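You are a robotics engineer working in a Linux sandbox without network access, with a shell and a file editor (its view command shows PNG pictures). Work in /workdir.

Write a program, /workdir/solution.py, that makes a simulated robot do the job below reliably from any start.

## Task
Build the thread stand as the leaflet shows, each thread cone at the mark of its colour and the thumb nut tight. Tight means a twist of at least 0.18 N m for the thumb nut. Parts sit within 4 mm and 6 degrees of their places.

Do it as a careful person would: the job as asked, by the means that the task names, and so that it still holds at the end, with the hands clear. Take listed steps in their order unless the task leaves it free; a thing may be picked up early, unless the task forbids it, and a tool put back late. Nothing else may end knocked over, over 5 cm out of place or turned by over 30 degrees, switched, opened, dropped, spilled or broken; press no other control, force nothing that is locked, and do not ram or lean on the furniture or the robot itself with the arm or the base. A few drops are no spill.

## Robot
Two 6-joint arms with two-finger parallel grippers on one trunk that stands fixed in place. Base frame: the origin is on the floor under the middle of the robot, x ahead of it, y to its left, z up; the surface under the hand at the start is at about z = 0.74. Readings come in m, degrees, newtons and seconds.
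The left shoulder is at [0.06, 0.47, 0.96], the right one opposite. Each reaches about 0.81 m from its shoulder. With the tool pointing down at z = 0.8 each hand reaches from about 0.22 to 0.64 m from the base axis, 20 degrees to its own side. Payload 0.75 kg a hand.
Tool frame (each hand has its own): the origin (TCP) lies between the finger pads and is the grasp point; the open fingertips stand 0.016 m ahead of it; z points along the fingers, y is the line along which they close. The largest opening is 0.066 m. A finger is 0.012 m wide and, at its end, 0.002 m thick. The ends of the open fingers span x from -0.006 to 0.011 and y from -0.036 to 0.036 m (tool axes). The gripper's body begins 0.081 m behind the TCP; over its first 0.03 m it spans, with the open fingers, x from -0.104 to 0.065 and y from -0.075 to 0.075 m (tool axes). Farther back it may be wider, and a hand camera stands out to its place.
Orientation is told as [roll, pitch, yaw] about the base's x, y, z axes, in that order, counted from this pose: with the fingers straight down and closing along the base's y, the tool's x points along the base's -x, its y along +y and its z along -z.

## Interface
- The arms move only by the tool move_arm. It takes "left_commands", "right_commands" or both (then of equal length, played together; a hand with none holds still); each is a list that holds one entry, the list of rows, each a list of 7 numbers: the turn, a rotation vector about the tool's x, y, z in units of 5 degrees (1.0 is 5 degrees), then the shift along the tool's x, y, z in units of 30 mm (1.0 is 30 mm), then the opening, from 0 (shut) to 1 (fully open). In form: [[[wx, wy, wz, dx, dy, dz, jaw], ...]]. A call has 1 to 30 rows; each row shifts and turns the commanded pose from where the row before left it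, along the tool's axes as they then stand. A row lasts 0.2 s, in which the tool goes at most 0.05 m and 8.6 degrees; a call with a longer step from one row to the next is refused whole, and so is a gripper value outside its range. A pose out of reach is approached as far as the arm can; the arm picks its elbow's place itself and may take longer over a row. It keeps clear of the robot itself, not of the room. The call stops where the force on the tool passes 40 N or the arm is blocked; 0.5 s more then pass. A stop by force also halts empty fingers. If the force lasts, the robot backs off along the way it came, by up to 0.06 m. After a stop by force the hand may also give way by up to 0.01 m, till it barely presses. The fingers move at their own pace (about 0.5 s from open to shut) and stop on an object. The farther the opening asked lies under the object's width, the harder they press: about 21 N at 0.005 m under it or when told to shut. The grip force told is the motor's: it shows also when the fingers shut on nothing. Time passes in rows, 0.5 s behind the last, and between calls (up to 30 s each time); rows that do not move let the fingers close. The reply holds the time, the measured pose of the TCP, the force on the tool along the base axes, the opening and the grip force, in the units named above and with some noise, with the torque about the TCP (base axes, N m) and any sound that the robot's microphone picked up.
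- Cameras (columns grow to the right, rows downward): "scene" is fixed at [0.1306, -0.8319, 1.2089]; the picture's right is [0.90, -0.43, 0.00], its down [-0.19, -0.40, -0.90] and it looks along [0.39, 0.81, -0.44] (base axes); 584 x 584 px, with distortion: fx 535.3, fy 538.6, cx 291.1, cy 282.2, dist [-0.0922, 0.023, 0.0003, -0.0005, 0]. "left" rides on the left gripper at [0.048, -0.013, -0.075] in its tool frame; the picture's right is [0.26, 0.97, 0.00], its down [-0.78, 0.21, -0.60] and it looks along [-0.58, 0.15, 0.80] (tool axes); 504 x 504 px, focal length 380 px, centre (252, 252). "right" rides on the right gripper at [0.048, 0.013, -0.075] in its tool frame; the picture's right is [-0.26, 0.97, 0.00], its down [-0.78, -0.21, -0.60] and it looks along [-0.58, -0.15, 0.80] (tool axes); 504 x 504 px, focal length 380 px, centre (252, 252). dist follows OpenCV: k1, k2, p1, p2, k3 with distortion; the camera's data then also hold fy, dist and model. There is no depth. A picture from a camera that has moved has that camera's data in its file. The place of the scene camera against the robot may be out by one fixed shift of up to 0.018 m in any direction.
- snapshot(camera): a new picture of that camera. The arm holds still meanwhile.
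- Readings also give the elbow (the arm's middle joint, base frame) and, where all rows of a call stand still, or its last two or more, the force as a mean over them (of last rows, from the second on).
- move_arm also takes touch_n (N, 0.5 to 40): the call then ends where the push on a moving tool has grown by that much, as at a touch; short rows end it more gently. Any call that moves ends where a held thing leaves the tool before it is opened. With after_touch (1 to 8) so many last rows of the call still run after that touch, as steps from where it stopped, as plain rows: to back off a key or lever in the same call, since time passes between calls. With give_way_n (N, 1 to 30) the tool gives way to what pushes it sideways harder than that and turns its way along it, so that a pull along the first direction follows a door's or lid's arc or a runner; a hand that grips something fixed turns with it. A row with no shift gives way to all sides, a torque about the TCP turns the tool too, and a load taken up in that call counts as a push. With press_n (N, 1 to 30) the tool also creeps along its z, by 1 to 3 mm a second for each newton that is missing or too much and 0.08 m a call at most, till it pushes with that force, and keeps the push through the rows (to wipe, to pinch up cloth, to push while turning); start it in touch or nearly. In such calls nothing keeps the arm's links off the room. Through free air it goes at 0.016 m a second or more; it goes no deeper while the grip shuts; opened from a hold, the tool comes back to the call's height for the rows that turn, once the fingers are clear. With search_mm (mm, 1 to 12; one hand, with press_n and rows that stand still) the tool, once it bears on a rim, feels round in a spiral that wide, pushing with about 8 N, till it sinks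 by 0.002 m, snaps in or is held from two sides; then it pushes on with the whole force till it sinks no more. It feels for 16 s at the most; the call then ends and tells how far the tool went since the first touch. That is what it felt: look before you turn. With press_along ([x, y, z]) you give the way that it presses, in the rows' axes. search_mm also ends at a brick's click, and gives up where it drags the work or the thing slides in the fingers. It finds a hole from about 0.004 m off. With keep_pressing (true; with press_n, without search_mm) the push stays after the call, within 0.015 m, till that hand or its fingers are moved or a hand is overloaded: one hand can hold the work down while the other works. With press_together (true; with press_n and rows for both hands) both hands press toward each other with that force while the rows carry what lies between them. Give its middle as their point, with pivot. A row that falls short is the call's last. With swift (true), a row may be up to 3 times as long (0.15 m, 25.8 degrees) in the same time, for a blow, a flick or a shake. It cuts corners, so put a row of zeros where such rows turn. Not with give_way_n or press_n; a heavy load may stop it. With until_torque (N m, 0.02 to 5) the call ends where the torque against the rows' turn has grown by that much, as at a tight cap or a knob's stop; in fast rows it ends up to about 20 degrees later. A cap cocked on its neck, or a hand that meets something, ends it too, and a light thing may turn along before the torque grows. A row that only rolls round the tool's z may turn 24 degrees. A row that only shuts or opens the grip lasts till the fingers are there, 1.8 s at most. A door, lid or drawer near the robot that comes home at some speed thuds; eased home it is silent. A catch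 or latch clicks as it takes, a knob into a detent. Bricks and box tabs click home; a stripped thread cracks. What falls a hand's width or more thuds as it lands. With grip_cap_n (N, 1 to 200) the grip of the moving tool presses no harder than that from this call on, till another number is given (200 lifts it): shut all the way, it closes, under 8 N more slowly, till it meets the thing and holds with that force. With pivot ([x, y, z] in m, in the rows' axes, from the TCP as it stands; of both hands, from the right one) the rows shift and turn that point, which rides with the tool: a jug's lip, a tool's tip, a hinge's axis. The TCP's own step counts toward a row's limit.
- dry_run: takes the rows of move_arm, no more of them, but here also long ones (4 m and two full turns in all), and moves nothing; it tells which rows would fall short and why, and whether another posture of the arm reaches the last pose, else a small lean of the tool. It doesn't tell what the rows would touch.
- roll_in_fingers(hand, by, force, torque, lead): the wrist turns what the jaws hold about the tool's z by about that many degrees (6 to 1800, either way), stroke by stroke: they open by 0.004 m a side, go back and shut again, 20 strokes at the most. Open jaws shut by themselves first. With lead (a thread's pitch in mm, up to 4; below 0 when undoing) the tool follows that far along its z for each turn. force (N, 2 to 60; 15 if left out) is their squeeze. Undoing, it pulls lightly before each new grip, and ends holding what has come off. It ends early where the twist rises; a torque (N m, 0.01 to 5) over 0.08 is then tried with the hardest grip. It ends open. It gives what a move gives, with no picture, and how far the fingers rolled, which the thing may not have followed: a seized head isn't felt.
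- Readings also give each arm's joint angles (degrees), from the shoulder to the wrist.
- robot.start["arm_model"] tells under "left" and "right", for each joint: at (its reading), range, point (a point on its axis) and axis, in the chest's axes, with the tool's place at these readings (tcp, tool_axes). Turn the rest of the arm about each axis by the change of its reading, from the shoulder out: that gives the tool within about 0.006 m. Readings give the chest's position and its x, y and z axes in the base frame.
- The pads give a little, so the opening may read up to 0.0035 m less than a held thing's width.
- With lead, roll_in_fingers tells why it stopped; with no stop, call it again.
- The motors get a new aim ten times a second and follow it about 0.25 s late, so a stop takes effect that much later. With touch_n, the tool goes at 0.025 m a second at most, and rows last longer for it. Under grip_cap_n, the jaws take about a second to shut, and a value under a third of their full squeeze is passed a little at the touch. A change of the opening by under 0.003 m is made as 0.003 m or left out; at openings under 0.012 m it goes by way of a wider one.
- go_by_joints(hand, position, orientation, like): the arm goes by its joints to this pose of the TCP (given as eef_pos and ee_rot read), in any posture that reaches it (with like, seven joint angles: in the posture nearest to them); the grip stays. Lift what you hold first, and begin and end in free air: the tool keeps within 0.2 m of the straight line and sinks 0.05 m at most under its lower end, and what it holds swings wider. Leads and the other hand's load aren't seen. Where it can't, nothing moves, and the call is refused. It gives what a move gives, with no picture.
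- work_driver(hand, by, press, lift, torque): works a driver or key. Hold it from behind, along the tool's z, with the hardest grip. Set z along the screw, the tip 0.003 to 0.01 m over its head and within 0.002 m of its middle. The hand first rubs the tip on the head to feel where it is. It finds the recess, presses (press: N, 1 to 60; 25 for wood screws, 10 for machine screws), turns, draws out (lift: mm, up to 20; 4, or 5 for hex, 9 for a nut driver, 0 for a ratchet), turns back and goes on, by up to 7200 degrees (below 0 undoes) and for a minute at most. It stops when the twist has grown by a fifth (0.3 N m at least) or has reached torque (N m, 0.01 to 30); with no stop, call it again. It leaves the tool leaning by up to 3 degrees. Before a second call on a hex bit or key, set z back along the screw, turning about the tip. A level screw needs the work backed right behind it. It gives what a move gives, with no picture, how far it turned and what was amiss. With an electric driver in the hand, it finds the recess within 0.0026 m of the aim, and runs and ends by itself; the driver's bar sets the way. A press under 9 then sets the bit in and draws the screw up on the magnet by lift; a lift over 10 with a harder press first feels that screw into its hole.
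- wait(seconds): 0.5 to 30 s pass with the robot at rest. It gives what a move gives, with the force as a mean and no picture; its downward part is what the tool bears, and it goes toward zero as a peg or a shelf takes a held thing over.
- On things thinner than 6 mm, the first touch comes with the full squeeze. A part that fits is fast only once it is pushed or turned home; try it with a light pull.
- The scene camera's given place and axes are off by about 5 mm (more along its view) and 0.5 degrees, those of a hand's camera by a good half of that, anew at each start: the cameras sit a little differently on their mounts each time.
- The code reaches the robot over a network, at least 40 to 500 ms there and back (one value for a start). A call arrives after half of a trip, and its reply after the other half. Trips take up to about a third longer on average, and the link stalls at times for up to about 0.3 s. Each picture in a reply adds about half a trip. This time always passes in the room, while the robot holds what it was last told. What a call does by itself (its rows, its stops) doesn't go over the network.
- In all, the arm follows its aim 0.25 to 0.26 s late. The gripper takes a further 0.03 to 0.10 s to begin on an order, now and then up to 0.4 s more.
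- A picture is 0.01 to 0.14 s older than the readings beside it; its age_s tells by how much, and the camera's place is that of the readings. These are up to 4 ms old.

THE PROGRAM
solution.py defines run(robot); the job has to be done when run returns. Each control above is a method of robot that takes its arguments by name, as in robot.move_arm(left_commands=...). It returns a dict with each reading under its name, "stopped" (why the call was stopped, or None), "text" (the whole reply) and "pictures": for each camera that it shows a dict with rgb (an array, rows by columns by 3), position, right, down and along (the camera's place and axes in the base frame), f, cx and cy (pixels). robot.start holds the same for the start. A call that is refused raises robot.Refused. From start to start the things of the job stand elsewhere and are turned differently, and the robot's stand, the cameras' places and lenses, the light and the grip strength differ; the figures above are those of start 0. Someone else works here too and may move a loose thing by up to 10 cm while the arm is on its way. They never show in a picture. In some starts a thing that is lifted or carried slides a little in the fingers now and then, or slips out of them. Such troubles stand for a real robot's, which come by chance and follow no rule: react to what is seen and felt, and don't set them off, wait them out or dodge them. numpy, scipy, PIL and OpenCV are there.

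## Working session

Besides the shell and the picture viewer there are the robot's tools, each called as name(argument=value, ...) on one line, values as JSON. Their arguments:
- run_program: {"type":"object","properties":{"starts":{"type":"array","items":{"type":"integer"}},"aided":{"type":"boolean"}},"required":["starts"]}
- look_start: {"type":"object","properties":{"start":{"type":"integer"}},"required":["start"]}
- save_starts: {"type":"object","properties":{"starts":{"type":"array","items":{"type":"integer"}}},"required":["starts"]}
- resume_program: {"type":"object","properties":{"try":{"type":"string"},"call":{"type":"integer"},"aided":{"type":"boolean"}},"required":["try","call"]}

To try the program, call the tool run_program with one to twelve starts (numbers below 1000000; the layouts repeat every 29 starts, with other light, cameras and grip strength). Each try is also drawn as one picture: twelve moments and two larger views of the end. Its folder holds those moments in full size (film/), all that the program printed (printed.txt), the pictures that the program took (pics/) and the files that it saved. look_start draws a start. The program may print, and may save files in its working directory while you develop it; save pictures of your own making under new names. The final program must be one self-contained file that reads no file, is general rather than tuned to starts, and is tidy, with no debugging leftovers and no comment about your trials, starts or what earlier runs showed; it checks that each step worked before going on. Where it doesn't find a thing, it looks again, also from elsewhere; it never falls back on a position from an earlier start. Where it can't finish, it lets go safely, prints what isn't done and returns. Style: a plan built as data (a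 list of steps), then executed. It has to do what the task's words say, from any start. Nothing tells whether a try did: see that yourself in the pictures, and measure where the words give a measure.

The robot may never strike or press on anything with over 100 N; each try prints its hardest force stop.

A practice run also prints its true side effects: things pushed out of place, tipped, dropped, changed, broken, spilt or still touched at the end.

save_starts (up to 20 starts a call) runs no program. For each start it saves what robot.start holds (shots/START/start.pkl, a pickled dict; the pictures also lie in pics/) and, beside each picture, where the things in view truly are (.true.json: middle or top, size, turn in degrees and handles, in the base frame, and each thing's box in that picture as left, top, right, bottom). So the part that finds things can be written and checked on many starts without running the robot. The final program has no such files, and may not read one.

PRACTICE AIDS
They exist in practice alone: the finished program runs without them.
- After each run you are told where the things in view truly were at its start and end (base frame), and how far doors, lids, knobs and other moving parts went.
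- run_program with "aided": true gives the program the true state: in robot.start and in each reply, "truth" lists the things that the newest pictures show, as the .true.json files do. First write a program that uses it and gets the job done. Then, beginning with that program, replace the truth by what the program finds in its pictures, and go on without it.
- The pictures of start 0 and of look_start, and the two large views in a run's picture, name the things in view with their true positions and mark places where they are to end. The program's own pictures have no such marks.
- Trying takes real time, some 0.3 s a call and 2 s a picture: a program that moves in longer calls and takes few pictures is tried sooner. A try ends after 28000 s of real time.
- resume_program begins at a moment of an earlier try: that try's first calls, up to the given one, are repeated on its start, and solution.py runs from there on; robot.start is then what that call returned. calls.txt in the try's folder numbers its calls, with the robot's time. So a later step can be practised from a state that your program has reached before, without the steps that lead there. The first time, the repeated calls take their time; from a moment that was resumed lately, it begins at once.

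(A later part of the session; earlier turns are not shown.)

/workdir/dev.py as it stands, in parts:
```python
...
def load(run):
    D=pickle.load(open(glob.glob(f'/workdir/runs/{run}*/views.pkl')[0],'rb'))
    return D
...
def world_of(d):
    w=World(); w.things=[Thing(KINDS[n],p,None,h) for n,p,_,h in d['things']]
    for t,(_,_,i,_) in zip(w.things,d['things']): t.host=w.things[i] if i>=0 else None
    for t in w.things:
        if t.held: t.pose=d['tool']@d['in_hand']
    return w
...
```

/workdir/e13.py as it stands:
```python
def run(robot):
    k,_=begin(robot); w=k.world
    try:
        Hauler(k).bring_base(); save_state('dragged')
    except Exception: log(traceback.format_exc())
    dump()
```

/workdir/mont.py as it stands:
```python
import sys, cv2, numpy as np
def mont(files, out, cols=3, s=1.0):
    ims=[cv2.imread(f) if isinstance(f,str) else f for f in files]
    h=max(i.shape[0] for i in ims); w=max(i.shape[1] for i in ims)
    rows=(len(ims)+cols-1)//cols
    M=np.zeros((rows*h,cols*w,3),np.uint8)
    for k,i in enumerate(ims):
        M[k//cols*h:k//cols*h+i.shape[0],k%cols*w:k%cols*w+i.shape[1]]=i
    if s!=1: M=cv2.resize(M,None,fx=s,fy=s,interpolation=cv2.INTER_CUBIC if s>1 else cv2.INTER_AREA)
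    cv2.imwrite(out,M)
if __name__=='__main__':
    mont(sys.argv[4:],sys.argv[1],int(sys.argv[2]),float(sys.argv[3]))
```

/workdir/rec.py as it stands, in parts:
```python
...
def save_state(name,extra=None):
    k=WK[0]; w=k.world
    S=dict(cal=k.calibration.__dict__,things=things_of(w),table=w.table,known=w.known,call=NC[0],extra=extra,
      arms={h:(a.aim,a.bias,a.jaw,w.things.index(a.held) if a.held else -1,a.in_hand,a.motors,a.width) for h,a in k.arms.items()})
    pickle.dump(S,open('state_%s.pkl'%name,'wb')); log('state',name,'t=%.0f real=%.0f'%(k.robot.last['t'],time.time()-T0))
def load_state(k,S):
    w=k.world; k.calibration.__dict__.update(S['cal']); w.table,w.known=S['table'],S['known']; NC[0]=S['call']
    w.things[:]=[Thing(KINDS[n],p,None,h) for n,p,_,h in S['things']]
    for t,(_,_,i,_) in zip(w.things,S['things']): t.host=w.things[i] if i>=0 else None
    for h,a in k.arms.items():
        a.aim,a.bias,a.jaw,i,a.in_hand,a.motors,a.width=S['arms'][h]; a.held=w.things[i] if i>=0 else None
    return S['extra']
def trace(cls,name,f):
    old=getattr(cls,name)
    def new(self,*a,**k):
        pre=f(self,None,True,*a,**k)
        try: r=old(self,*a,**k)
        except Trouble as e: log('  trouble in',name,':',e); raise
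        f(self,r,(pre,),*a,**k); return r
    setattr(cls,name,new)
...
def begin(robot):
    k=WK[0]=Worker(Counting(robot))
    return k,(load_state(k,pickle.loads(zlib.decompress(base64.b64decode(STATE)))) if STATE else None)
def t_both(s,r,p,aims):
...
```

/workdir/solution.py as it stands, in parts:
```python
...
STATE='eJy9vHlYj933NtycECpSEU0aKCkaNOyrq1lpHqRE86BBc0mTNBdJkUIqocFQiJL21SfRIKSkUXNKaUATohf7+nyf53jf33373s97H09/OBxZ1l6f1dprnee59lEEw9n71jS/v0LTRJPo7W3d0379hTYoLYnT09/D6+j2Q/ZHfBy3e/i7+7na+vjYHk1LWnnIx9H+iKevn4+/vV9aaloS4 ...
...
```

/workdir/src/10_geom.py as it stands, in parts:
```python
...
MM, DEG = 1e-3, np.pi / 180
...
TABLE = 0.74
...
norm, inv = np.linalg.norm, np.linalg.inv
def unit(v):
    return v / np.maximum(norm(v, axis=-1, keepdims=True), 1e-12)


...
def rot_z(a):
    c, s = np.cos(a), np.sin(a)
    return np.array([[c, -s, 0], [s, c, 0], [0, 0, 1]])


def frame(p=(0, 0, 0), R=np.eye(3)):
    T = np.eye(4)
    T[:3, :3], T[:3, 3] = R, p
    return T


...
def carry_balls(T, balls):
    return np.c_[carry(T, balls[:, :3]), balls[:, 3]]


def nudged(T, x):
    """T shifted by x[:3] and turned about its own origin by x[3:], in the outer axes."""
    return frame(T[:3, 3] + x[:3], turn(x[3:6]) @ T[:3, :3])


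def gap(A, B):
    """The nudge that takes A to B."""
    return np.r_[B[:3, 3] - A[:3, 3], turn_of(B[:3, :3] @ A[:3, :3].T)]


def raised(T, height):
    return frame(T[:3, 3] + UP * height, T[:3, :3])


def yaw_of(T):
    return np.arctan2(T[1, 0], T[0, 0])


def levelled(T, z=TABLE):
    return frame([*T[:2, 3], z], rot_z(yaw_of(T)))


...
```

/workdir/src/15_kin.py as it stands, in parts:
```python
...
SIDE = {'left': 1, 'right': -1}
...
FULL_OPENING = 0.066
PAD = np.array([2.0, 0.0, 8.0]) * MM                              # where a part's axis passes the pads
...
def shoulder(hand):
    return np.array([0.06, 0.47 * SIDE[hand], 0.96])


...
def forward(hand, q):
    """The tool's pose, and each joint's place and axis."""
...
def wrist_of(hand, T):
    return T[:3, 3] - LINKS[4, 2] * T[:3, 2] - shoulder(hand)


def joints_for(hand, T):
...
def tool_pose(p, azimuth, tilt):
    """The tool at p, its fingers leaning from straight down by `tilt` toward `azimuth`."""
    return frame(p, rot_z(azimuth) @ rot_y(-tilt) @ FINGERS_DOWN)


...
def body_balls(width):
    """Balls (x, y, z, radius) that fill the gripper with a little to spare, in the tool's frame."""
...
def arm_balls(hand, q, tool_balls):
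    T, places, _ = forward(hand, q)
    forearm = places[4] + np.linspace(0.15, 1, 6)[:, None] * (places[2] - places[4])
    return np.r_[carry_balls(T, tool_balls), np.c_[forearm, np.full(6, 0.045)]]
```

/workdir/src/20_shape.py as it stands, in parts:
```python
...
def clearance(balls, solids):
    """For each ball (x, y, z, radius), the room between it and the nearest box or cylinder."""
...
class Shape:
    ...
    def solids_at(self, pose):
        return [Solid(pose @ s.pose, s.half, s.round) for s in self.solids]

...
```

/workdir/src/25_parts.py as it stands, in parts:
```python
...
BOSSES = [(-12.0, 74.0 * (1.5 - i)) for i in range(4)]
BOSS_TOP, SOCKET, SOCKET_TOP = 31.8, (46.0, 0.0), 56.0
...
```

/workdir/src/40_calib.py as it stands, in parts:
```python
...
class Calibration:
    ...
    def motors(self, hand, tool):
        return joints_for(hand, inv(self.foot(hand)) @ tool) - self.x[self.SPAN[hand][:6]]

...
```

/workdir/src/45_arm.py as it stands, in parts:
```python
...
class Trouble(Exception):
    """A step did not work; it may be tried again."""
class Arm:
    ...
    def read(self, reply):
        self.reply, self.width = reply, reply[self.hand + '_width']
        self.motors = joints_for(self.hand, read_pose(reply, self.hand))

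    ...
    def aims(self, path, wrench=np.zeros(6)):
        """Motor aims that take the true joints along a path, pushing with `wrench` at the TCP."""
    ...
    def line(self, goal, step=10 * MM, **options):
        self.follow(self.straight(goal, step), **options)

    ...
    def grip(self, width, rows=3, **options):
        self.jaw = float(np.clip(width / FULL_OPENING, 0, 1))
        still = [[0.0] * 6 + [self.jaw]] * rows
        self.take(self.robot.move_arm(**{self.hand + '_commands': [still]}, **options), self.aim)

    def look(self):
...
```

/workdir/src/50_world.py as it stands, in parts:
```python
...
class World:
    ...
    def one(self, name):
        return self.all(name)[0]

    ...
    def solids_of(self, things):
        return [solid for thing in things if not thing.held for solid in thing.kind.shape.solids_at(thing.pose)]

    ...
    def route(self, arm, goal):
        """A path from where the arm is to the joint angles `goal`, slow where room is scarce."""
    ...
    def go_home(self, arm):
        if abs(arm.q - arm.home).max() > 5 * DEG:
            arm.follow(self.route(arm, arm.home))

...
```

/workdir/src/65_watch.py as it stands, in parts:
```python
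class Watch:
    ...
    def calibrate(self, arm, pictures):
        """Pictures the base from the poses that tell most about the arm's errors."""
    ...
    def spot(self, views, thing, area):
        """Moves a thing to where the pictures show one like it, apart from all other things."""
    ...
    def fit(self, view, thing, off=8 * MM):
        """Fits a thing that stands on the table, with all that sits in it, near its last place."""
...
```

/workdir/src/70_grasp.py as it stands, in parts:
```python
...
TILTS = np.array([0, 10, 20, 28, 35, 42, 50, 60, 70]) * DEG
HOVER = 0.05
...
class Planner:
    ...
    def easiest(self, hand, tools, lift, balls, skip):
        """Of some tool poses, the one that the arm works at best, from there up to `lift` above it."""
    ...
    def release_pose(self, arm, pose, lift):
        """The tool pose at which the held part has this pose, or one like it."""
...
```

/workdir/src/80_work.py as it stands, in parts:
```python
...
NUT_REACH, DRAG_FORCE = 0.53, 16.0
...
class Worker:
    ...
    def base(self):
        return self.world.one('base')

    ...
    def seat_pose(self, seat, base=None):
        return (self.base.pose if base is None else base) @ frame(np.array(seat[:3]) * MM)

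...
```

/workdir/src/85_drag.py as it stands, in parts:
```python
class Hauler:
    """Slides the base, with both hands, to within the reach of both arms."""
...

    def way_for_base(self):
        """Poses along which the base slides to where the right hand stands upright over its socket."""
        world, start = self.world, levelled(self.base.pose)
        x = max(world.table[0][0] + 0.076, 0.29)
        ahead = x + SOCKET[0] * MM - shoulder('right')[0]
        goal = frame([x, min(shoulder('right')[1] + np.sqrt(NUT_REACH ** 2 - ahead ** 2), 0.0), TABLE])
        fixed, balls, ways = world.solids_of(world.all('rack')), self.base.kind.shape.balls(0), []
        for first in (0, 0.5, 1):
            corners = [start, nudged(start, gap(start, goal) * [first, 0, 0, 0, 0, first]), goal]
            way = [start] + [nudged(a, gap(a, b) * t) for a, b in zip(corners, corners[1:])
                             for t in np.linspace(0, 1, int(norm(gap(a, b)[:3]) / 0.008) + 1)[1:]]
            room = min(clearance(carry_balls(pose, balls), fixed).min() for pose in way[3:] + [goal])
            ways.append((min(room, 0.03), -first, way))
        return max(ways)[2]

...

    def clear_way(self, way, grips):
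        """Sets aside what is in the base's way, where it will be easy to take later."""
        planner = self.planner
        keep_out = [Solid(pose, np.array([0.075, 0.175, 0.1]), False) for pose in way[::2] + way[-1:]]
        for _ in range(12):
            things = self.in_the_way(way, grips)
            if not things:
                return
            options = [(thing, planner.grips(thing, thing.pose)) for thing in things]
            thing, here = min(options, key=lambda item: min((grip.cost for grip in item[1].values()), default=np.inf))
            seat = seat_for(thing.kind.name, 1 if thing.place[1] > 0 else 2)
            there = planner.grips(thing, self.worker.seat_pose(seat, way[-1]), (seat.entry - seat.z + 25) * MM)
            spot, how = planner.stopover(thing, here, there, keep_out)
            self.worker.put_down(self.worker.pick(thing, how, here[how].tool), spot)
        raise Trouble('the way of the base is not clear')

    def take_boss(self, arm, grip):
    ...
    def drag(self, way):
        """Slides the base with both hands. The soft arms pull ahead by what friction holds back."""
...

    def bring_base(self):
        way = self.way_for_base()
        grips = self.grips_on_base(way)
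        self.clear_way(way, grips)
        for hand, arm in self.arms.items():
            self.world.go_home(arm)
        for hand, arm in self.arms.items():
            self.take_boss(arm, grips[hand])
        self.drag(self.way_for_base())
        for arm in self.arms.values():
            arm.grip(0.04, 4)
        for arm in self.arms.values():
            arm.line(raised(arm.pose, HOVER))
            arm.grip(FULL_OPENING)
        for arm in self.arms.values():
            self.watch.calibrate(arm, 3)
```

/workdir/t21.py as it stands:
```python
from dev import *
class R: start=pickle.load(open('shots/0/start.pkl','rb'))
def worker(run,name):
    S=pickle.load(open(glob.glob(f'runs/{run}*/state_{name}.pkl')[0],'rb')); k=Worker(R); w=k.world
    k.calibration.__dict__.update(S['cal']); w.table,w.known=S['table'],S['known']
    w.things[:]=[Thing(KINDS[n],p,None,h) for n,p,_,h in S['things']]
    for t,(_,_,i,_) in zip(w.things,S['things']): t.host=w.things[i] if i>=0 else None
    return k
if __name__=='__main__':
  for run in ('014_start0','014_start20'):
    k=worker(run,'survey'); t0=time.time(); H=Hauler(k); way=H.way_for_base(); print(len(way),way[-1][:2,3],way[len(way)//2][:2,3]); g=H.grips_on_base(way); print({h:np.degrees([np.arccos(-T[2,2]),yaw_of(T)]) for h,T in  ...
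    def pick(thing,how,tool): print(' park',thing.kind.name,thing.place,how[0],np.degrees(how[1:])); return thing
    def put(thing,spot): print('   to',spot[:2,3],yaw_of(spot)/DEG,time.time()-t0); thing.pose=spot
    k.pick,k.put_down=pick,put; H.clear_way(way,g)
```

View /workdir/start0/pics/000_scene.png

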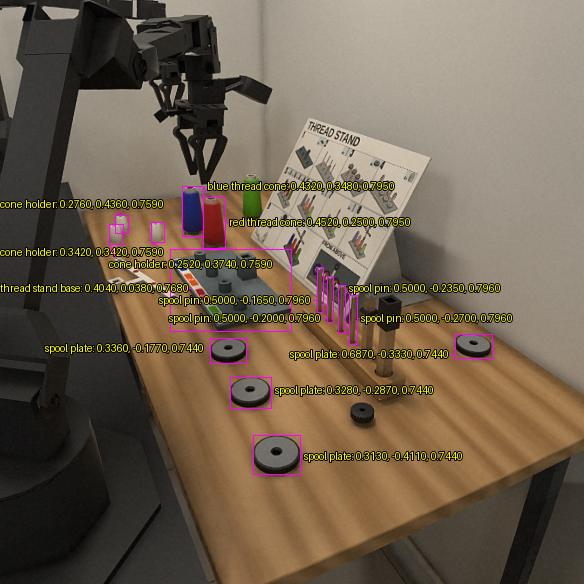

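resume_program(try="014_start0", call=61)

```text
start 0: the program ran to its end; ended at 283 s after 58 calls; force stops 0; side effects: ts base is still touched; picture: runs/016_start0/film.png
truly, at the start (base frame, m): thread stand base middle [0.404, 0.038, 0.768], turned -89.0 degrees; spool pin middle [0.5, -0.165, 0.796], turned -90.0 degrees; spool plate middle [0.313, -0.411, 0.744], turned 128.0 degrees; cone holder middle [0.342, 0.342, 0.759], turned -32.0 degrees; blue thread cone middle [0.432, 0.348, 0.795], turned -121.0 degrees; spool pin middle [0.5, -0.2, 0.796], turned -90.0 degrees; spool plate middle [0.336, -0.177, 0.744], turned -97.0 degrees; cone holder middle [0.276, 0.436, 0.759], turned -101.0 degrees; orange thread cone middle [0.668, 0.305, 0.795], turned 2.0 degrees; spool pin middle [0.5, -0.235, 0.796], turned -90.0 degrees; spool plate middle [0.328, -0.287, 0.744], turned 110.0 degrees; cone holder middle [0.501, 0.436, 0.759], turned 113.0 degrees; red thread cone middle [0.452, 0.25, 0.795], turned -112.0 degrees; spool pin middle [0.5, -0.27, 0.796], turned -90.0 degrees; spool plate middle [0.687, -0.333, 0.744], turned -16.0 degrees; cone holder middle [0.252, 0.374, 0.759], turned 54.0 degrees
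truly, at the end (base frame, m): thread stand base middle [0.383, 0.031, 0.768], turned -87.0 degrees; spool pin middle [0.5, -0.165, 0.796], turned -90.0 degrees; spool plate middle [0.313, -0.411, 0.744], turned 128.0 degrees; cone holder middle [0.342, 0.342, 0.759], turned -32.0 degrees; blue thread cone middle [0.432, 0.348, 0.795], turned -121.0 degrees; spool pin middle [0.5, -0.2, 0.796], turned -90.0 degrees; spool plate middle [0.514, -0.485, 0.744], turned -143.0 degrees; cone holder middle [0.276, 0.436, 0.759], turned -101.0 degrees; spool pin middle [0.5, -0.235, 0.796], turned -90.0 degrees; spool plate middle [0.328, -0.287, 0.744], turned 110.0 degrees; red thread cone middle [0.452, 0.25, 0.795], turned -112.0 degrees; spool pin middle [0.5, -0.27, 0.796], turned -90.0 degrees; spool plate middle [0.687, -0.333, 0.744], turned -16.0 degrees; cone holder middle [0.252, 0.374, 0.759], turned 54.0 degrees; green thread cone middle [0.6, 0.385, 0.795], turned -67.0 degrees; lower mast middle [0.5, -0.355, 0.813], turned -90.0 degrees
```

```bash
cd /workdir && cat runs/016_start0/dev.txt | cut -c1-220
```

```text
[61] pick plate right tilt 0 side 0 [ 336.4 -178.5  740.1] q [ 46.5  31.6 107.7   0.   40.8   1.4]
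[63]   fit plate v0 True sup 0.94 n 192 [-0.6 -0.3  0.1 -0.   0.   1. ]
[65]   settle 2 calls miss 0.1 [ 0.2  0.  -0.3 -0.2  0.2 -0.1]
[66]   line short [ 0.2  1.   1.2  0.2 -0.  -0.1] F [-3.3 -4.3  3.2]
[69]   settle 3 calls miss 0.8 [-0.7  0.3 -0.1  0.2  0.1 -0.2]
[71]   line short [ 1.4  1.1  2.8  0.2 -0.3  0.1] F [ 0.9 -0.6 -5.7]
[71]   width 54.8 in hand [ 2.3  0.  17.4]
[73]   held v1 True sup 0.94 n 165 [ 0.  -0.1 -0.3  0.  -0.1 -0.1] sd [0.1 0.1 0.2 0.3 0.3 0.8]
[74]   settle 1 calls miss 1.2 [ 1.2 -0.1 -1.2  0.1  0.   0.2]
[75]   line short [-1.2 -0.  -1.9  0.1  0.  -0.1] F [-7.6  0.8  7.1]
[77]   line short [ 0.9 -0.4  4.4 -0.1 -0.6 -0. ] F [ 0.1  0.4 -4.1]
[79]   fit plate v2 True sup 1.00 n 204 [ 0.4 -0.1 -0.   0.1  0.  -1.2]
[79] pick guide arm left tilt 28 side 0 [216.9 111.1 740. ] q [-53.2  34.7 104.5 -31.9  56.1 132.7]
[83]   fit guide arm v3 True sup 0.82 n 62 [ 0.1 -0.3  0.5 -0.  -0.   0.1]
[85]   settle 2 calls miss 1.1 [ 1.1 -0.2 -0.4 -0.1  0.2 -0.1]
[86]   line short [ 1.4  0.1 -1.1  0.1  0.2  0.2] F [-4.7  3.7  3.9]
[88]   settle 2 calls miss 0.7 [-0.6  0.4  0.   0.   0.2 -0.2]
[90]   line short [-0.6  0.7  3.6 -0.3 -0.1 -0.1] F [ 0.   0.1 -6. ]
[90]   width 23.0 in hand [11.6 -0.  27.2]
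[95]   held v4 True sup 0.71 n 65 [-0.2 -0.1  0.5 -0.1 -0.4 -0.2] sd [0.2 0.1 0.3 0.5 0.5 0.3]
[96]   settle 1 calls miss 2.6 [ 2.4 -1.1 -1.3 -0.1  0.2  0.3]
[97]   line short [-1.1 -2.1 -1.  -0.3  0.  -0.1] F [-9.5 -0.6  6.4]
[99]   line short [-0.9 -0.9  4.  -0.3 -0.2 -0.1] F [ 0.2 -0.2 -4.4]
[101]   fit guide arm v5 True sup 0.88 n 76 [ 0.9 -0.7  0.4 -0.4 -0.   0.2]
[105]   fit base v6 True sup 0.95 n 526 [ 0.3  0.1  0.1  0.  -0.2  0. ]
[106]   settle 1 calls miss 1.2 [ 1.2  0.3 -0.7  0.1 -0.2  0.1]
[107]   line short [ 0.4  0.6  1.   0.  -0.3  0.1] F [0.  0.2 2.8]
[108]   settle 1 calls miss 0.8 [-0.3  0.7  0.   0.1  0.   0. ]
[111]   fit base v7 True sup 0.91 n 568 [-0.6 -0.5 -0.3 -0.   0.1  0.1]
[113]   settle 2 calls miss 0.8 [-0.3  0.7 -0.2 -0.3  0.  -0. ]
[114]   line short [-0.6  1.2 -0.1  0.   0.1  0.3] F [-0.1 -2.8  2.8]
[116]   settle 2 calls miss 0.6 [ 0.2  0.5  0.1  0.1 -0.5 -0.1]
[118]   both [379.7 141.5 771.8  24.3  19.6   8.3  -0.6] [371.6 -93.8 770.8  11.   14.4  -0.8   1.6]
[119] STOPPED move_arm stopped in row 4 (right hand): the held thing left the tool; the commanded pose is now the measured one
[119]   trouble in move_both : the arms were stopped: stopped in row 4 (right hand): the held thing left the tool; the commanded pose is now the measured one
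[119] Traceback (most recent call last):
  File "solution.py", line 1817, in run
    Hauler(k).bring_base(); save_state('dragged')
    ~~~~~~~~~~~~~~~~~~~~^^
  File "solution.py", line 1725, in bring_base
    self.drag(self.way_for_base())
    ~~~~~~~~~^^^^^^^^^^^^^^^^^^^^^
  File "solution.py", line 1705, in drag
    self.move_both(aims)
    ~~~~~~~~~~~~~~^^^^^^
  File "solution.py", line 1778, in new
    try: r=old(self,*a,**k)
           ~~~^^^^^^^^^^^^^
  File "solution.py", line 1691, in move_both
    raise Trouble(f"the arms were stopped: {reply['stopped']}")
<run_path>.Trouble: the arms were stopped: stopped in row 4 (right hand): the held thing left the tool; the commanded pose is now the measured one
```

```bash
cd /workdir && ls runs/016_start0/film && tail -12 runs/016_start0/calls.txt | cut -c1-200 && python -c "
from dev import *
import glob
fs=sorted(glob.glob('runs/016_start0/film/*'))
ims=[cv2.imread(f) for f in fs[-2:]]
print([i.shape for i in ims])
D=load('016_start0')
for i in (6,7):
    d=D['views'][i]; print(d['hand'],d['tool'][:3,3],np.degrees(np.arccos(-d['tool'][2,2])),np.degrees(np.arctan2(d['tool'][1,2],d['tool'][0,2])))
mont(ims,'v/a.png',2,1)
"
```

```text
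00_159s.png
01_168s.png
02_181s.png
03_181s.png
04_197s.png
05_208s.png
06_226s.png
07_239s.png
08_257s.png
09_257s.png
10_273s.png
11_283s.png
108 265.6 s move_arm
109 267.4 s move_arm
110 272.6 s move_arm
111 272.6 s snapshot
112 274.2 s move_arm
113 275.0 s move_arm
114 276.2 s move_arm
115 276.9 s move_arm
116 277.7 s move_arm
117 279.5 s move_arm
118 281.3 s move_arm
119 282.7 s move_arm
[(400, 640, 3), (400, 640, 3)]
left [0.395 0.144 0.821] 0.27971498878010165 -77.38899933573396
right [ 0.396 -0.072  0.822] 0.4510882048124395 60.19209356708051
```

View /workdir/v/a.png

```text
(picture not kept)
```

```bash
cd /workdir
python - <<'EOF'
import re
s=open('src/85_drag.py').read()
a=s.index('    def way_for_base'); b=s.index('    def clear_way')
s=s[:a]+'''    def legs(self):
        """The ways, toward the robot and then sideways, to where the right hand stands upright over the socket."""
        start = levelled(self.base.pose)
        x = max(self.world.table[0][0] + 0.076, 0.29)
        ahead = x + SOCKET[0] * MM - shoulder('right')[0]
        y = min(shoulder('right')[1] + np.sqrt(NUT_REACH ** 2 - ahead ** 2), 0.0)
        corners = [start, frame([x, start[1, 3], TABLE]), frame([x, y, TABLE])]
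        if abs(start[0, 3] - x) < 0.012 and abs(yaw_of(start)) < 8 * DEG:
            corners = corners[::2]
        return [[nudged(a, gap(a, b) * t) for t in np.linspace(0, 1, int(norm(gap(a, b)[:3]) / 0.008) + 2)]
                for a, b in zip(corners, corners[1:]) if norm(gap(a, b)[:3]) > 0.012]

    def grips_on_base(self, way):
        """For each hand, its pose on an outer boss in the base's frame, closing along the way if it can."""
        world, grips = self.world, {}
        skip = [thing for thing in world.things if thing.kind.width and not thing.host] + [self.base]
        heading, balls = unit(gap(way[0], way[-1])[:3]), body_balls(0.04)
        for hand, boss in zip(SIDE, BOSSES[::3]):
            options = []
            for tilt, side in product(TILTS, np.arange(-90, 91, 15) * DEG):
                tool = tool_pose(np.array([*boss, 24]) * MM, side, tilt) @ frame(-PAD)
                placed = carry_balls(tool, balls)
                apart = (placed[:, 1] * SIDE[hand] - placed[:, 3]).min() > 0.02
                if apart and clearance(placed, self.base.kind.shape.solids).min() > -1.5 * MM:
                    cost = max(self.planner.easiest(hand, [pose @ tool], HOVER, balls, skip).cost
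                               for pose in way[::8] + way[-1:])
                    options.append((cost + 12 * (tool[:3, 0] @ heading / np.cos(tilt)) ** 2, tilt, side, tool))
            cost, _, _, grips[hand] = min(options)
            if cost == np.inf:
                raise Trouble(f'the {hand} hand cannot reach the base')
        return grips

    def in_the_way(self, legs, grips):
        """The loose parts that the base or the hands would meet."""
        swept = [self.base.kind.shape.solids_at(pose)[0] for way in legs for pose in way[1:]]
        hands = np.concatenate([arm_balls(hand, joints_for(hand, pose @ tool), body_balls(0.045))
                                for way, tools in zip(legs, grips) for hand, tool in tools.items()
                                for pose in way[::2] + way[-1:]])
        return [thing for thing in self.world.things if thing.kind.width and not thing.host and (
            clearance(carry_balls(thing.pose, thing.kind.shape.balls(0)), swept).min() < 0.015
            or clearance(hands, self.world.solids_of([thing])).min() < 0.012)]

'''+s[b:]
s=s.replace('''    def clear_way(self, way, grips):''','''    def clear_way(self, legs, grips):''')
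s=s.replace("False) for pose in way[::2] + way[-1:]]","False)\n                    for way in legs for pose in way[::2] + way[-1:]]")
s=s.replace("self.in_the_way(way, grips)","self.in_the_way(legs, grips)").replace("self.worker.seat_pose(seat, way[-1])","self.worker.seat_pose(seat, legs[-1][-1])")
a=s.index('    def bring_base')
s=s[:a]+'''    def release(self):
        for arm in self.arms.values():
            arm.grip(0.04, 4)
        for arm in self.arms.values():
            arm.line(raised(arm.pose, HOVER))
            arm.grip(FULL_OPENING)

    def bring_base(self):
        for _ in range(5):
            legs = self.legs()
            if not legs:
                break
            grips = [self.grips_on_base(way) for way in legs]
            self.clear_way(legs, grips)
            for arm in self.arms.values():
                self.world.go_home(arm)
            for hand, arm in self.arms.items():
                self.take_boss(arm, grips[0][hand])
            self.drag(self.legs()[0])
            self.release()
            self.watch.fit(self.arms['right'].look(), self.base)
        for arm in self.arms.values():
            self.watch.calibrate(arm, 3)
'''
open('src/85_drag.py','w').write(s)
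s=open('t21.py').read()
s=s[:s.index("    k=worker(run,'survey')")]+'''    k=worker(run,'survey'); t0=time.time(); H=Hauler(k); legs=H.legs(); G=[H.grips_on_base(w) for w in legs]
    for way,g in zip(legs,G): print(len(way),way[0][:2,3],way[-1][:2,3],{h:np.degrees([np.arccos(-T[2,2]),np.arctan2(-T[1,0],-T[0,0])]) for h,T in g.items()},time.time()-t0)
    def pick(thing,how,tool): print(' park',thing.kind.name,thing.place,how[0],np.degrees(how[1:])); return thing
    def put(thing,spot): print('   to',spot[:2,3],yaw_of(spot)/DEG,time.time()-t0); thing.pose=spot
    k.pick,k.put_down=pick,put; H.clear_way(legs,G)
'''
open('t21.py','w').write(s)
EOF
python t21.py
```

```text
16 [0.407 0.036] [0.29  0.036] {'left': array([ 10., -90.]), 'right': array([10., 90.])} 0.5326707363128662
8 [0.29  0.036] [ 0.29  -0.018] {'left': array([ 0., -0.]), 'right': array([ 0., -0.])} 0.533353328704834
 park plate [ 0.336 -0.178  0.74 ] right [0. 0.]
   to [ 0.508 -0.49 ] 0.0 2.8763153553009033
 park guide arm [0.217 0.111 0.74 ] left [28.  0.]
   to [0.448 0.56 ] 135.0 6.747405290603638
22 [0.582 0.086] [0.414 0.086] {'left': array([ 10., -90.]), 'right': array([35., 75.])} 0.5991485118865967
28 [0.414 0.086] [ 0.414 -0.122] {'left': array([10., -0.]), 'right': array([ 0., -0.])} 0.5996286869049072
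 park plate [ 0.434 -0.245  0.74 ] right [0. 0.]
   to [ 0.588 -0.438] 0.0 2.170271158218384
 park plate [ 0.41  -0.138  0.74 ] right [0. 0.]
   to [ 0.558 -0.288] 0.0 4.301562547683716
 park red cone [0.574 0.283 0.74 ] left [0. 0.]
   to [0.498 0.522] 0.0 6.533544540405273
 park guide arm [0.468 0.096 0.74 ] left [  0. 270.]
   to [0.378 0.522] 180.0 12.126885175704956
```

```bash
cd /workdir && cat > mk.py <<'EOF'
# python mk.py script.py [run state]...  -> solution.py
import sys,glob,base64,zlib,pickle
src=''.join(open(f).read() for f in sorted(glob.glob('/workdir/src/*.py')))
st=[]
for r,n in zip(sys.argv[2::2],sys.argv[3::2]):
    f=glob.glob(f'/workdir/runs/{r}*/state_{n}.pkl')[0]; b=open(f,'rb').read(); st.append(base64.b64encode(zlib.compress(b)).decode()); print(f,'call',pickle.loads(b)['call'])
open('/workdir/solution.py','w').write(src+'\nSTATE=%r\n'%st+open('/workdir/rec.py').read()+open(sys.argv[1]).read())
compile(open('/workdir/solution.py').read(),'s','exec')
EOF
python - <<'EOF'
s=open('rec.py').read()
s=s.replace("""    return k,(load_state(k,pickle.loads(zlib.decompress(base64.b64decode(STATE)))) if STATE else None)""","""    SS=[pickle.loads(zlib.decompress(base64.b64decode(x))) for x in STATE]
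    return k,(load_state(k,min(SS,key=lambda S:sum(norm(S['arms'][h][5]-a.motors) for h,a in k.arms.items()))) if SS else None)""")
s+='''
def t_clear(s,r,p,*a):
    if p is True: return NC[0]
    if NC[0]>p[0]: save_state('cleared')
trace(Hauler,'clear_way',t_clear)
'''
open('rec.py','w').write(s)
EOF
python mk.py e13.py 014_start0 survey 014_start20 survey
```

```text
/workdir/runs/014_start0/state_survey.pkl call 61
/workdir/runs/014_start20/state_survey.pkl call 61
```

resume_program(try="014_start0", call=61)

```text
start 0: the program ran to its end; ended at 240 s after 32 calls; force stops 1, the hardest at 40 N; side effects: ts cone0 is still touched; ts guide is still touched; picture: runs/017_start0/film.png
truly, at the start (base frame, m): thread stand base middle [0.404, 0.038, 0.768], turned -89.0 degrees; spool pin middle [0.5, -0.165, 0.796], turned -90.0 degrees; spool plate middle [0.313, -0.411, 0.744], turned 128.0 degrees; cone holder middle [0.342, 0.342, 0.759], turned -32.0 degrees; blue thread cone middle [0.432, 0.348, 0.795], turned -121.0 degrees; spool pin middle [0.5, -0.2, 0.796], turned -90.0 degrees; spool plate middle [0.336, -0.177, 0.744], turned -97.0 degrees; cone holder middle [0.276, 0.436, 0.759], turned -101.0 degrees; orange thread cone middle [0.668, 0.305, 0.795], turned 2.0 degrees; spool pin middle [0.5, -0.235, 0.796], turned -90.0 degrees; spool plate middle [0.328, -0.287, 0.744], turned 110.0 degrees; cone holder middle [0.501, 0.436, 0.759], turned 113.0 degrees; red thread cone middle [0.452, 0.25, 0.795], turned -112.0 degrees; spool pin middle [0.5, -0.27, 0.796], turned -90.0 degrees; spool plate middle [0.687, -0.333, 0.744], turned -16.0 degrees; cone holder middle [0.252, 0.374, 0.759], turned 54.0 degrees
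truly, at the end (base frame, m): thread stand base middle [0.404, 0.038, 0.768], turned -89.0 degrees; spool pin middle [0.5, -0.165, 0.796], turned -90.0 degrees; spool plate middle [0.313, -0.411, 0.744], turned 128.0 degrees; cone holder middle [0.342, 0.342, 0.759], turned -32.0 degrees; blue thread cone middle [0.467, 0.355, 0.796], turned -109.0 degrees; spool pin middle [0.5, -0.2, 0.796], turned -90.0 degrees; spool plate middle [0.514, -0.485, 0.744], turned -143.0 degrees; cone holder middle [0.276, 0.436, 0.759], turned -101.0 degrees; spool pin middle [0.5, -0.235, 0.796], turned -90.0 degrees; spool plate middle [0.328, -0.287, 0.744], turned 110.0 degrees; cone holder middle [0.501, 0.436, 0.759], turned 113.0 degrees; red thread cone middle [0.458, 0.252, 0.797], turned -112.0 degrees; spool pin middle [0.5, -0.27, 0.796], turned -90.0 degrees; spool plate middle [0.687, -0.333, 0.744], turned -16.0 degrees; cone holder middle [0.233, 0.363, 0.759], turned 45.0 degrees; green thread cone middle [0.6, 0.385, 0.795], turned -67.0 degrees
```

```bash
cd /workdir && d=$(ls -d runs/* | tail -1); echo $d; sed -n '/state cleared/,$p' $d/dev.txt | grep -v 'line short\|settle' | cut -c1-170
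```

```text
runs/017_start0
```

```bash
cd /workdir && sed -n '/pick guide/,$p' runs/017_start0/dev.txt | cut -c1-200 | head -30; tail -6 runs/017_start0/calls.txt
```

```text
[76] pick guide arm left tilt 28 side 0 [216.9 111.1 740. ] q [-53.2  34.7 104.5 -31.9  56.1 132.7]
[80]   fit guide arm v3 True sup 0.82 n 62 [ 0.1 -0.2  0.3 -0.  -0.   0.1]
[81]   settle 1 calls miss 0.7 [ 0.6 -0.4 -2.5 -0.1  0.2 -0.1]
[82]   line short [ 1.   0.2 -1.7 -0.   0.  -0.2] F [-4.   3.6  4.3]
[83]   settle 1 calls miss 1.0 [ 1.   0.2  0.2 -0.1  0.  -0. ]
[85]   line short [-0.  -0.2  2.7 -0.3 -0.2  0.1] F [ 1.2  0.3 -6.4]
[85]   width 23.0 in hand [12.9  0.  26.3]
[87] CLIPPED t: 225.8
left_eef_pos: [0.4042, 0.2936, 1.1428]
left_ee_rot: [-3.3, 13.5, -27.2]
left_force: [-3.1, 1.2, -2.2]
left_torque: [-0.1, 0.02, -0.11]
left_width: 0.023
left_grasp_force: 20.9
left_joint angl
[88] CLIPPED t: 228.0
left_eef_pos: [0.4361, 0.3322, 1.1334]
left_ee_rot: [6.6, 12.1, 2.8]
left_force: [-13.2, 3.5, -7.0]
left_torque: [-0.14, -0.05, -0.11]
left_width: 0.023
left_grasp_force: 21.3
left_joint angl
[90]   held v4 False sup 0.40 n 41 [ 0.6  1.   1.1 -0.3  2.   2.2] sd [0.5 0.1 0.8 0.5 1.1 0.4]
[93] STOPPED move_arm stopped in row 7 (left hand): the force on the tool passed its limit at 40 N (the readings are from after the stop); the commanded pose is now the measured one
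[93]   trouble in follow : the left arm was stopped: stopped in row 7 (left hand): the force on the tool passed its limit at 40 N (the readings are from after the stop); the commanded pose is now the 
[93]   trouble in settle : the left arm was stopped: stopped in row 7 (left hand): the force on the tool passed its limit at 40 N (the readings are from after the stop); the commanded pose is now the 
[93]   trouble in clear_way : the left arm was stopped: stopped in row 7 (left hand): the force on the tool passed its limit at 40 N (the readings are from after the stop); the commanded pose is now t
[93] Traceback (most recent call last):
  File "solution.py", line 1831, in run
88 228.0 s move_arm
89 234.2 s move_arm
90 234.2 s snapshot
91 235.7 s move_arm
92 237.9 s move_arm
93 240.0 s move_arm
```

```bash
cd /workdir && cat > t22.py <<'EOF'
from t21 import *
k=worker('014_start0','survey'); w=k.world; D=load('017_start0'); d=D['views'][4]
w2=world_of(d); w.things=w2.things; g=w.one('guide arm'); arm=k.arms['left']; arm.held=g; arm.in_hand=d['in_hand']; arm.width=.023; arm.jaw=0
g0=world_of(D['views'][3]).one('guide arm').pose
arm.motors=k.calibration.motors('left',raised(g0@inv(arm.in_hand),.047))
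pose=frame([.448,.56,TABLE],rot_z(135*DEG))
T=raised(k.planner.release_pose(arm,pose,HOVER),.03)
path=w.route(arm,joints_for('left',T)); A=arm.aims(path)
for q,a in list(zip(path,A))[::2]: print((q/DEG).round(),(a/DEG).round(),forward('left',a)[0][:3,3],'%.4f'%norm(wrist_of('left',forward('left',a)[0])))
print(k.calibration.x[:6]/DEG)
EOF
python t22.py; grep -n "reach" runs/017_start0/printed.txt | head -3; grep -rn "out of reach" runs/*/printed.txt | cut -c1-400 | head -5
```

```text
[-53.  27. 104. -30.  63. 128.] [-52.  26. 103. -32.  65. 129.] [0.22  0.108 0.843] 0.4204
[-53.  26. 104. -29.  64. 127.] [-52.  24. 103. -31.  67. 128.] [0.22  0.109 0.857] 0.4220
[-53.  24. 103. -29.  66. 126.] [-52.  22. 102. -31.  69. 127.] [0.219 0.109 0.871] 0.4241
[-53.  23. 102. -28.  68. 124.] [-52.  21. 102. -30.  71. 126.] [0.219 0.11  0.886] 0.4267
[-53.  19. 101. -27.  73. 122.] [-52.  18. 100. -30.  76. 123.] [0.218 0.111 0.917] 0.4339
[-53.  15.  95. -26.  81. 117.] [-52.  13.  95. -29.  84. 119.] [0.216 0.113 0.975] 0.4525
[-53.  12.  88. -26.  91. 113.] [-52.  10.  87. -28.  93. 114.] [0.217 0.117 1.033] 0.4775
[-53.  11.  79. -26. 100. 108.] [-52.   9.  78. -29. 103. 109.] [0.215 0.119 1.089] 0.5064
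[-53.  12.  69. -27. 108. 104.] [-52.  11.  68. -30. 111. 105.] [0.216 0.12  1.128] 0.5338
[-53.  14.  59. -29. 115. 100.] [-52.  13.  58. -32. 118. 101.] [0.217 0.122 1.163] 0.5563
[-51.  15.  55. -27. 118.  91.] [-50.  14.  54. -30. 120.  92.] [0.236 0.131 1.169] 0.5638
[-48.  16.  54. -24. 119.  79.] [-47.  15.  53. -26. 121.  80.] [0.262 0.146 1.165] 0.5658
[-45.  16.  53. -21. 119.  67.] [-43.  16.  52. -23. 122.  68.] [0.288 0.163 1.162] 0.5677
[-42.  17.  52. -18. 120.  56.] [-40.  16.  51. -20. 123.  57.] [0.311 0.181 1.159] 0.5696
[-39.  18.  51. -15. 121.  44.] [-37.  17.  50. -17. 124.  45.] [0.334 0.201 1.157] 0.5715
[-36.  18.  50. -12. 122.  32.] [-34.  18.  49. -13. 125.  33.] [0.355 0.223 1.155] 0.5733
[-33.  19.  49.  -8. 123.  20.] [-31.  18.  48. -10. 126.  21.] [0.373 0.247 1.154] 0.5750
[-30.  20.  48.  -5. 124.   9.] [-28.  19.  47.  -7. 126.  10.] [0.39  0.272 1.153] 0.5767
[-27.  20.  47.  -2. 124.  -3.] [-25.  20.  46.  -4. 127.  -2.] [0.405 0.298 1.152] 0.5784
[-24.  21.  46.   1. 125. -15.] [-22.  20.  45.  -0. 128. -14.] [0.418 0.324 1.152] 0.5800
[-20.  22.  45.   4. 126. -27.] [-19.  21.  44.   3. 129. -26.] [0.429 0.352 1.153] 0.5816
[-17.  22.  44.   7. 127. -38.] [-16.  22.  43.   6. 130. -37.] [0.437 0.38  1.154] 0.5831
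[-14.  23.  43.  11. 128. -50.] [-13.  22.  42.   9. 131. -49.] [0.443 0.409 1.155] 0.5846
[-11.  23.  42.  14. 129. -62.] [-10.  23.  41.  12. 131. -61.] [0.447 0.437 1.157] 0.5860
[ -8.  24.  41.  17. 129. -74.] [ -7.  24.  40.  16. 132. -73.] [0.449 0.466 1.158] 0.5874
[ -5.  25.  40.  20. 130. -85.] [ -3.  24.  39.  19. 133. -84.] [0.448 0.494 1.161] 0.5887
[ -2.  25.  39.  23. 131. -97.] [ -0.  25.  38.  22. 134. -96.] [0.446 0.522 1.163] 0.5900
[   1.   26.   38.   26.  132. -108.] [   2.   26.   37.   25.  135. -106.] [0.442 0.546 1.166] 0.5911
[   3.   26.   37.   28.  132. -115.] [   4.   26.   36.   27.  135. -114.] [0.437 0.563 1.168] 0.5919
[   3.   25.   42.   27.  130. -118.] [   4.   23.   42.   26.  132. -117.] [0.435 0.564 1.161] 0.5847
[   3.   23.   47.   26.  126. -120.] [   4.   22.   47.   25.  129. -119.] [0.435 0.564 1.148] 0.5767
[   3.   22.   53.   24.  123. -122.] [   4.   20.   52.   23.  125. -121.] [0.435 0.564 1.133] 0.5672
[   3.   21.   58.   23.  119. -124.] [   4.   19.   58.   22.  121. -123.] [0.435 0.565 1.114] 0.5562
[   3.   20.   64.   22.  114. -126.] [   4.   18.   64.   21.  117. -125.] [0.436 0.565 1.092] 0.5437
[   3.   19.   70.   22.  109. -128.] [   4.   18.   69.   21.  112. -127.] [0.436 0.565 1.065] 0.5295
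[   3.   19.   75.   21.  104. -130.] [   4.   19.   75.   20.  106. -129.] [0.439 0.562 1.027] 0.5142
[   3.   20.   80.   21.   98. -133.] [   4.   20.   80.   20.  101. -132.] [0.439 0.562 0.994] 0.4997
[   3.   22.   85.   20.   93. -135.] [   4.   22.   84.   19.   95. -134.] [0.44  0.562 0.959] 0.4863
[   3.   24.   88.   20.   87. -137.] [   4.   24.   88.   19.   90. -136.] [0.44  0.562 0.922] 0.4747
[   3.   28.   91.   21.   81. -139.] [   4.   27.   91.   20.   84. -138.] [0.44  0.563 0.885] 0.4655
[   3.   31.   93.   21.   76. -141.] [   4.   31.   93.   20.   79. -140.] [0.44  0.563 0.846] 0.4590
[   3.   36.   94.   22.   71. -143.] [   4.   35.   94.   21.   74. -142.] [0.44  0.563 0.806] 0.4558
[-1.156  0.15  -0.083  1.484 -2.463 -1.109]
```

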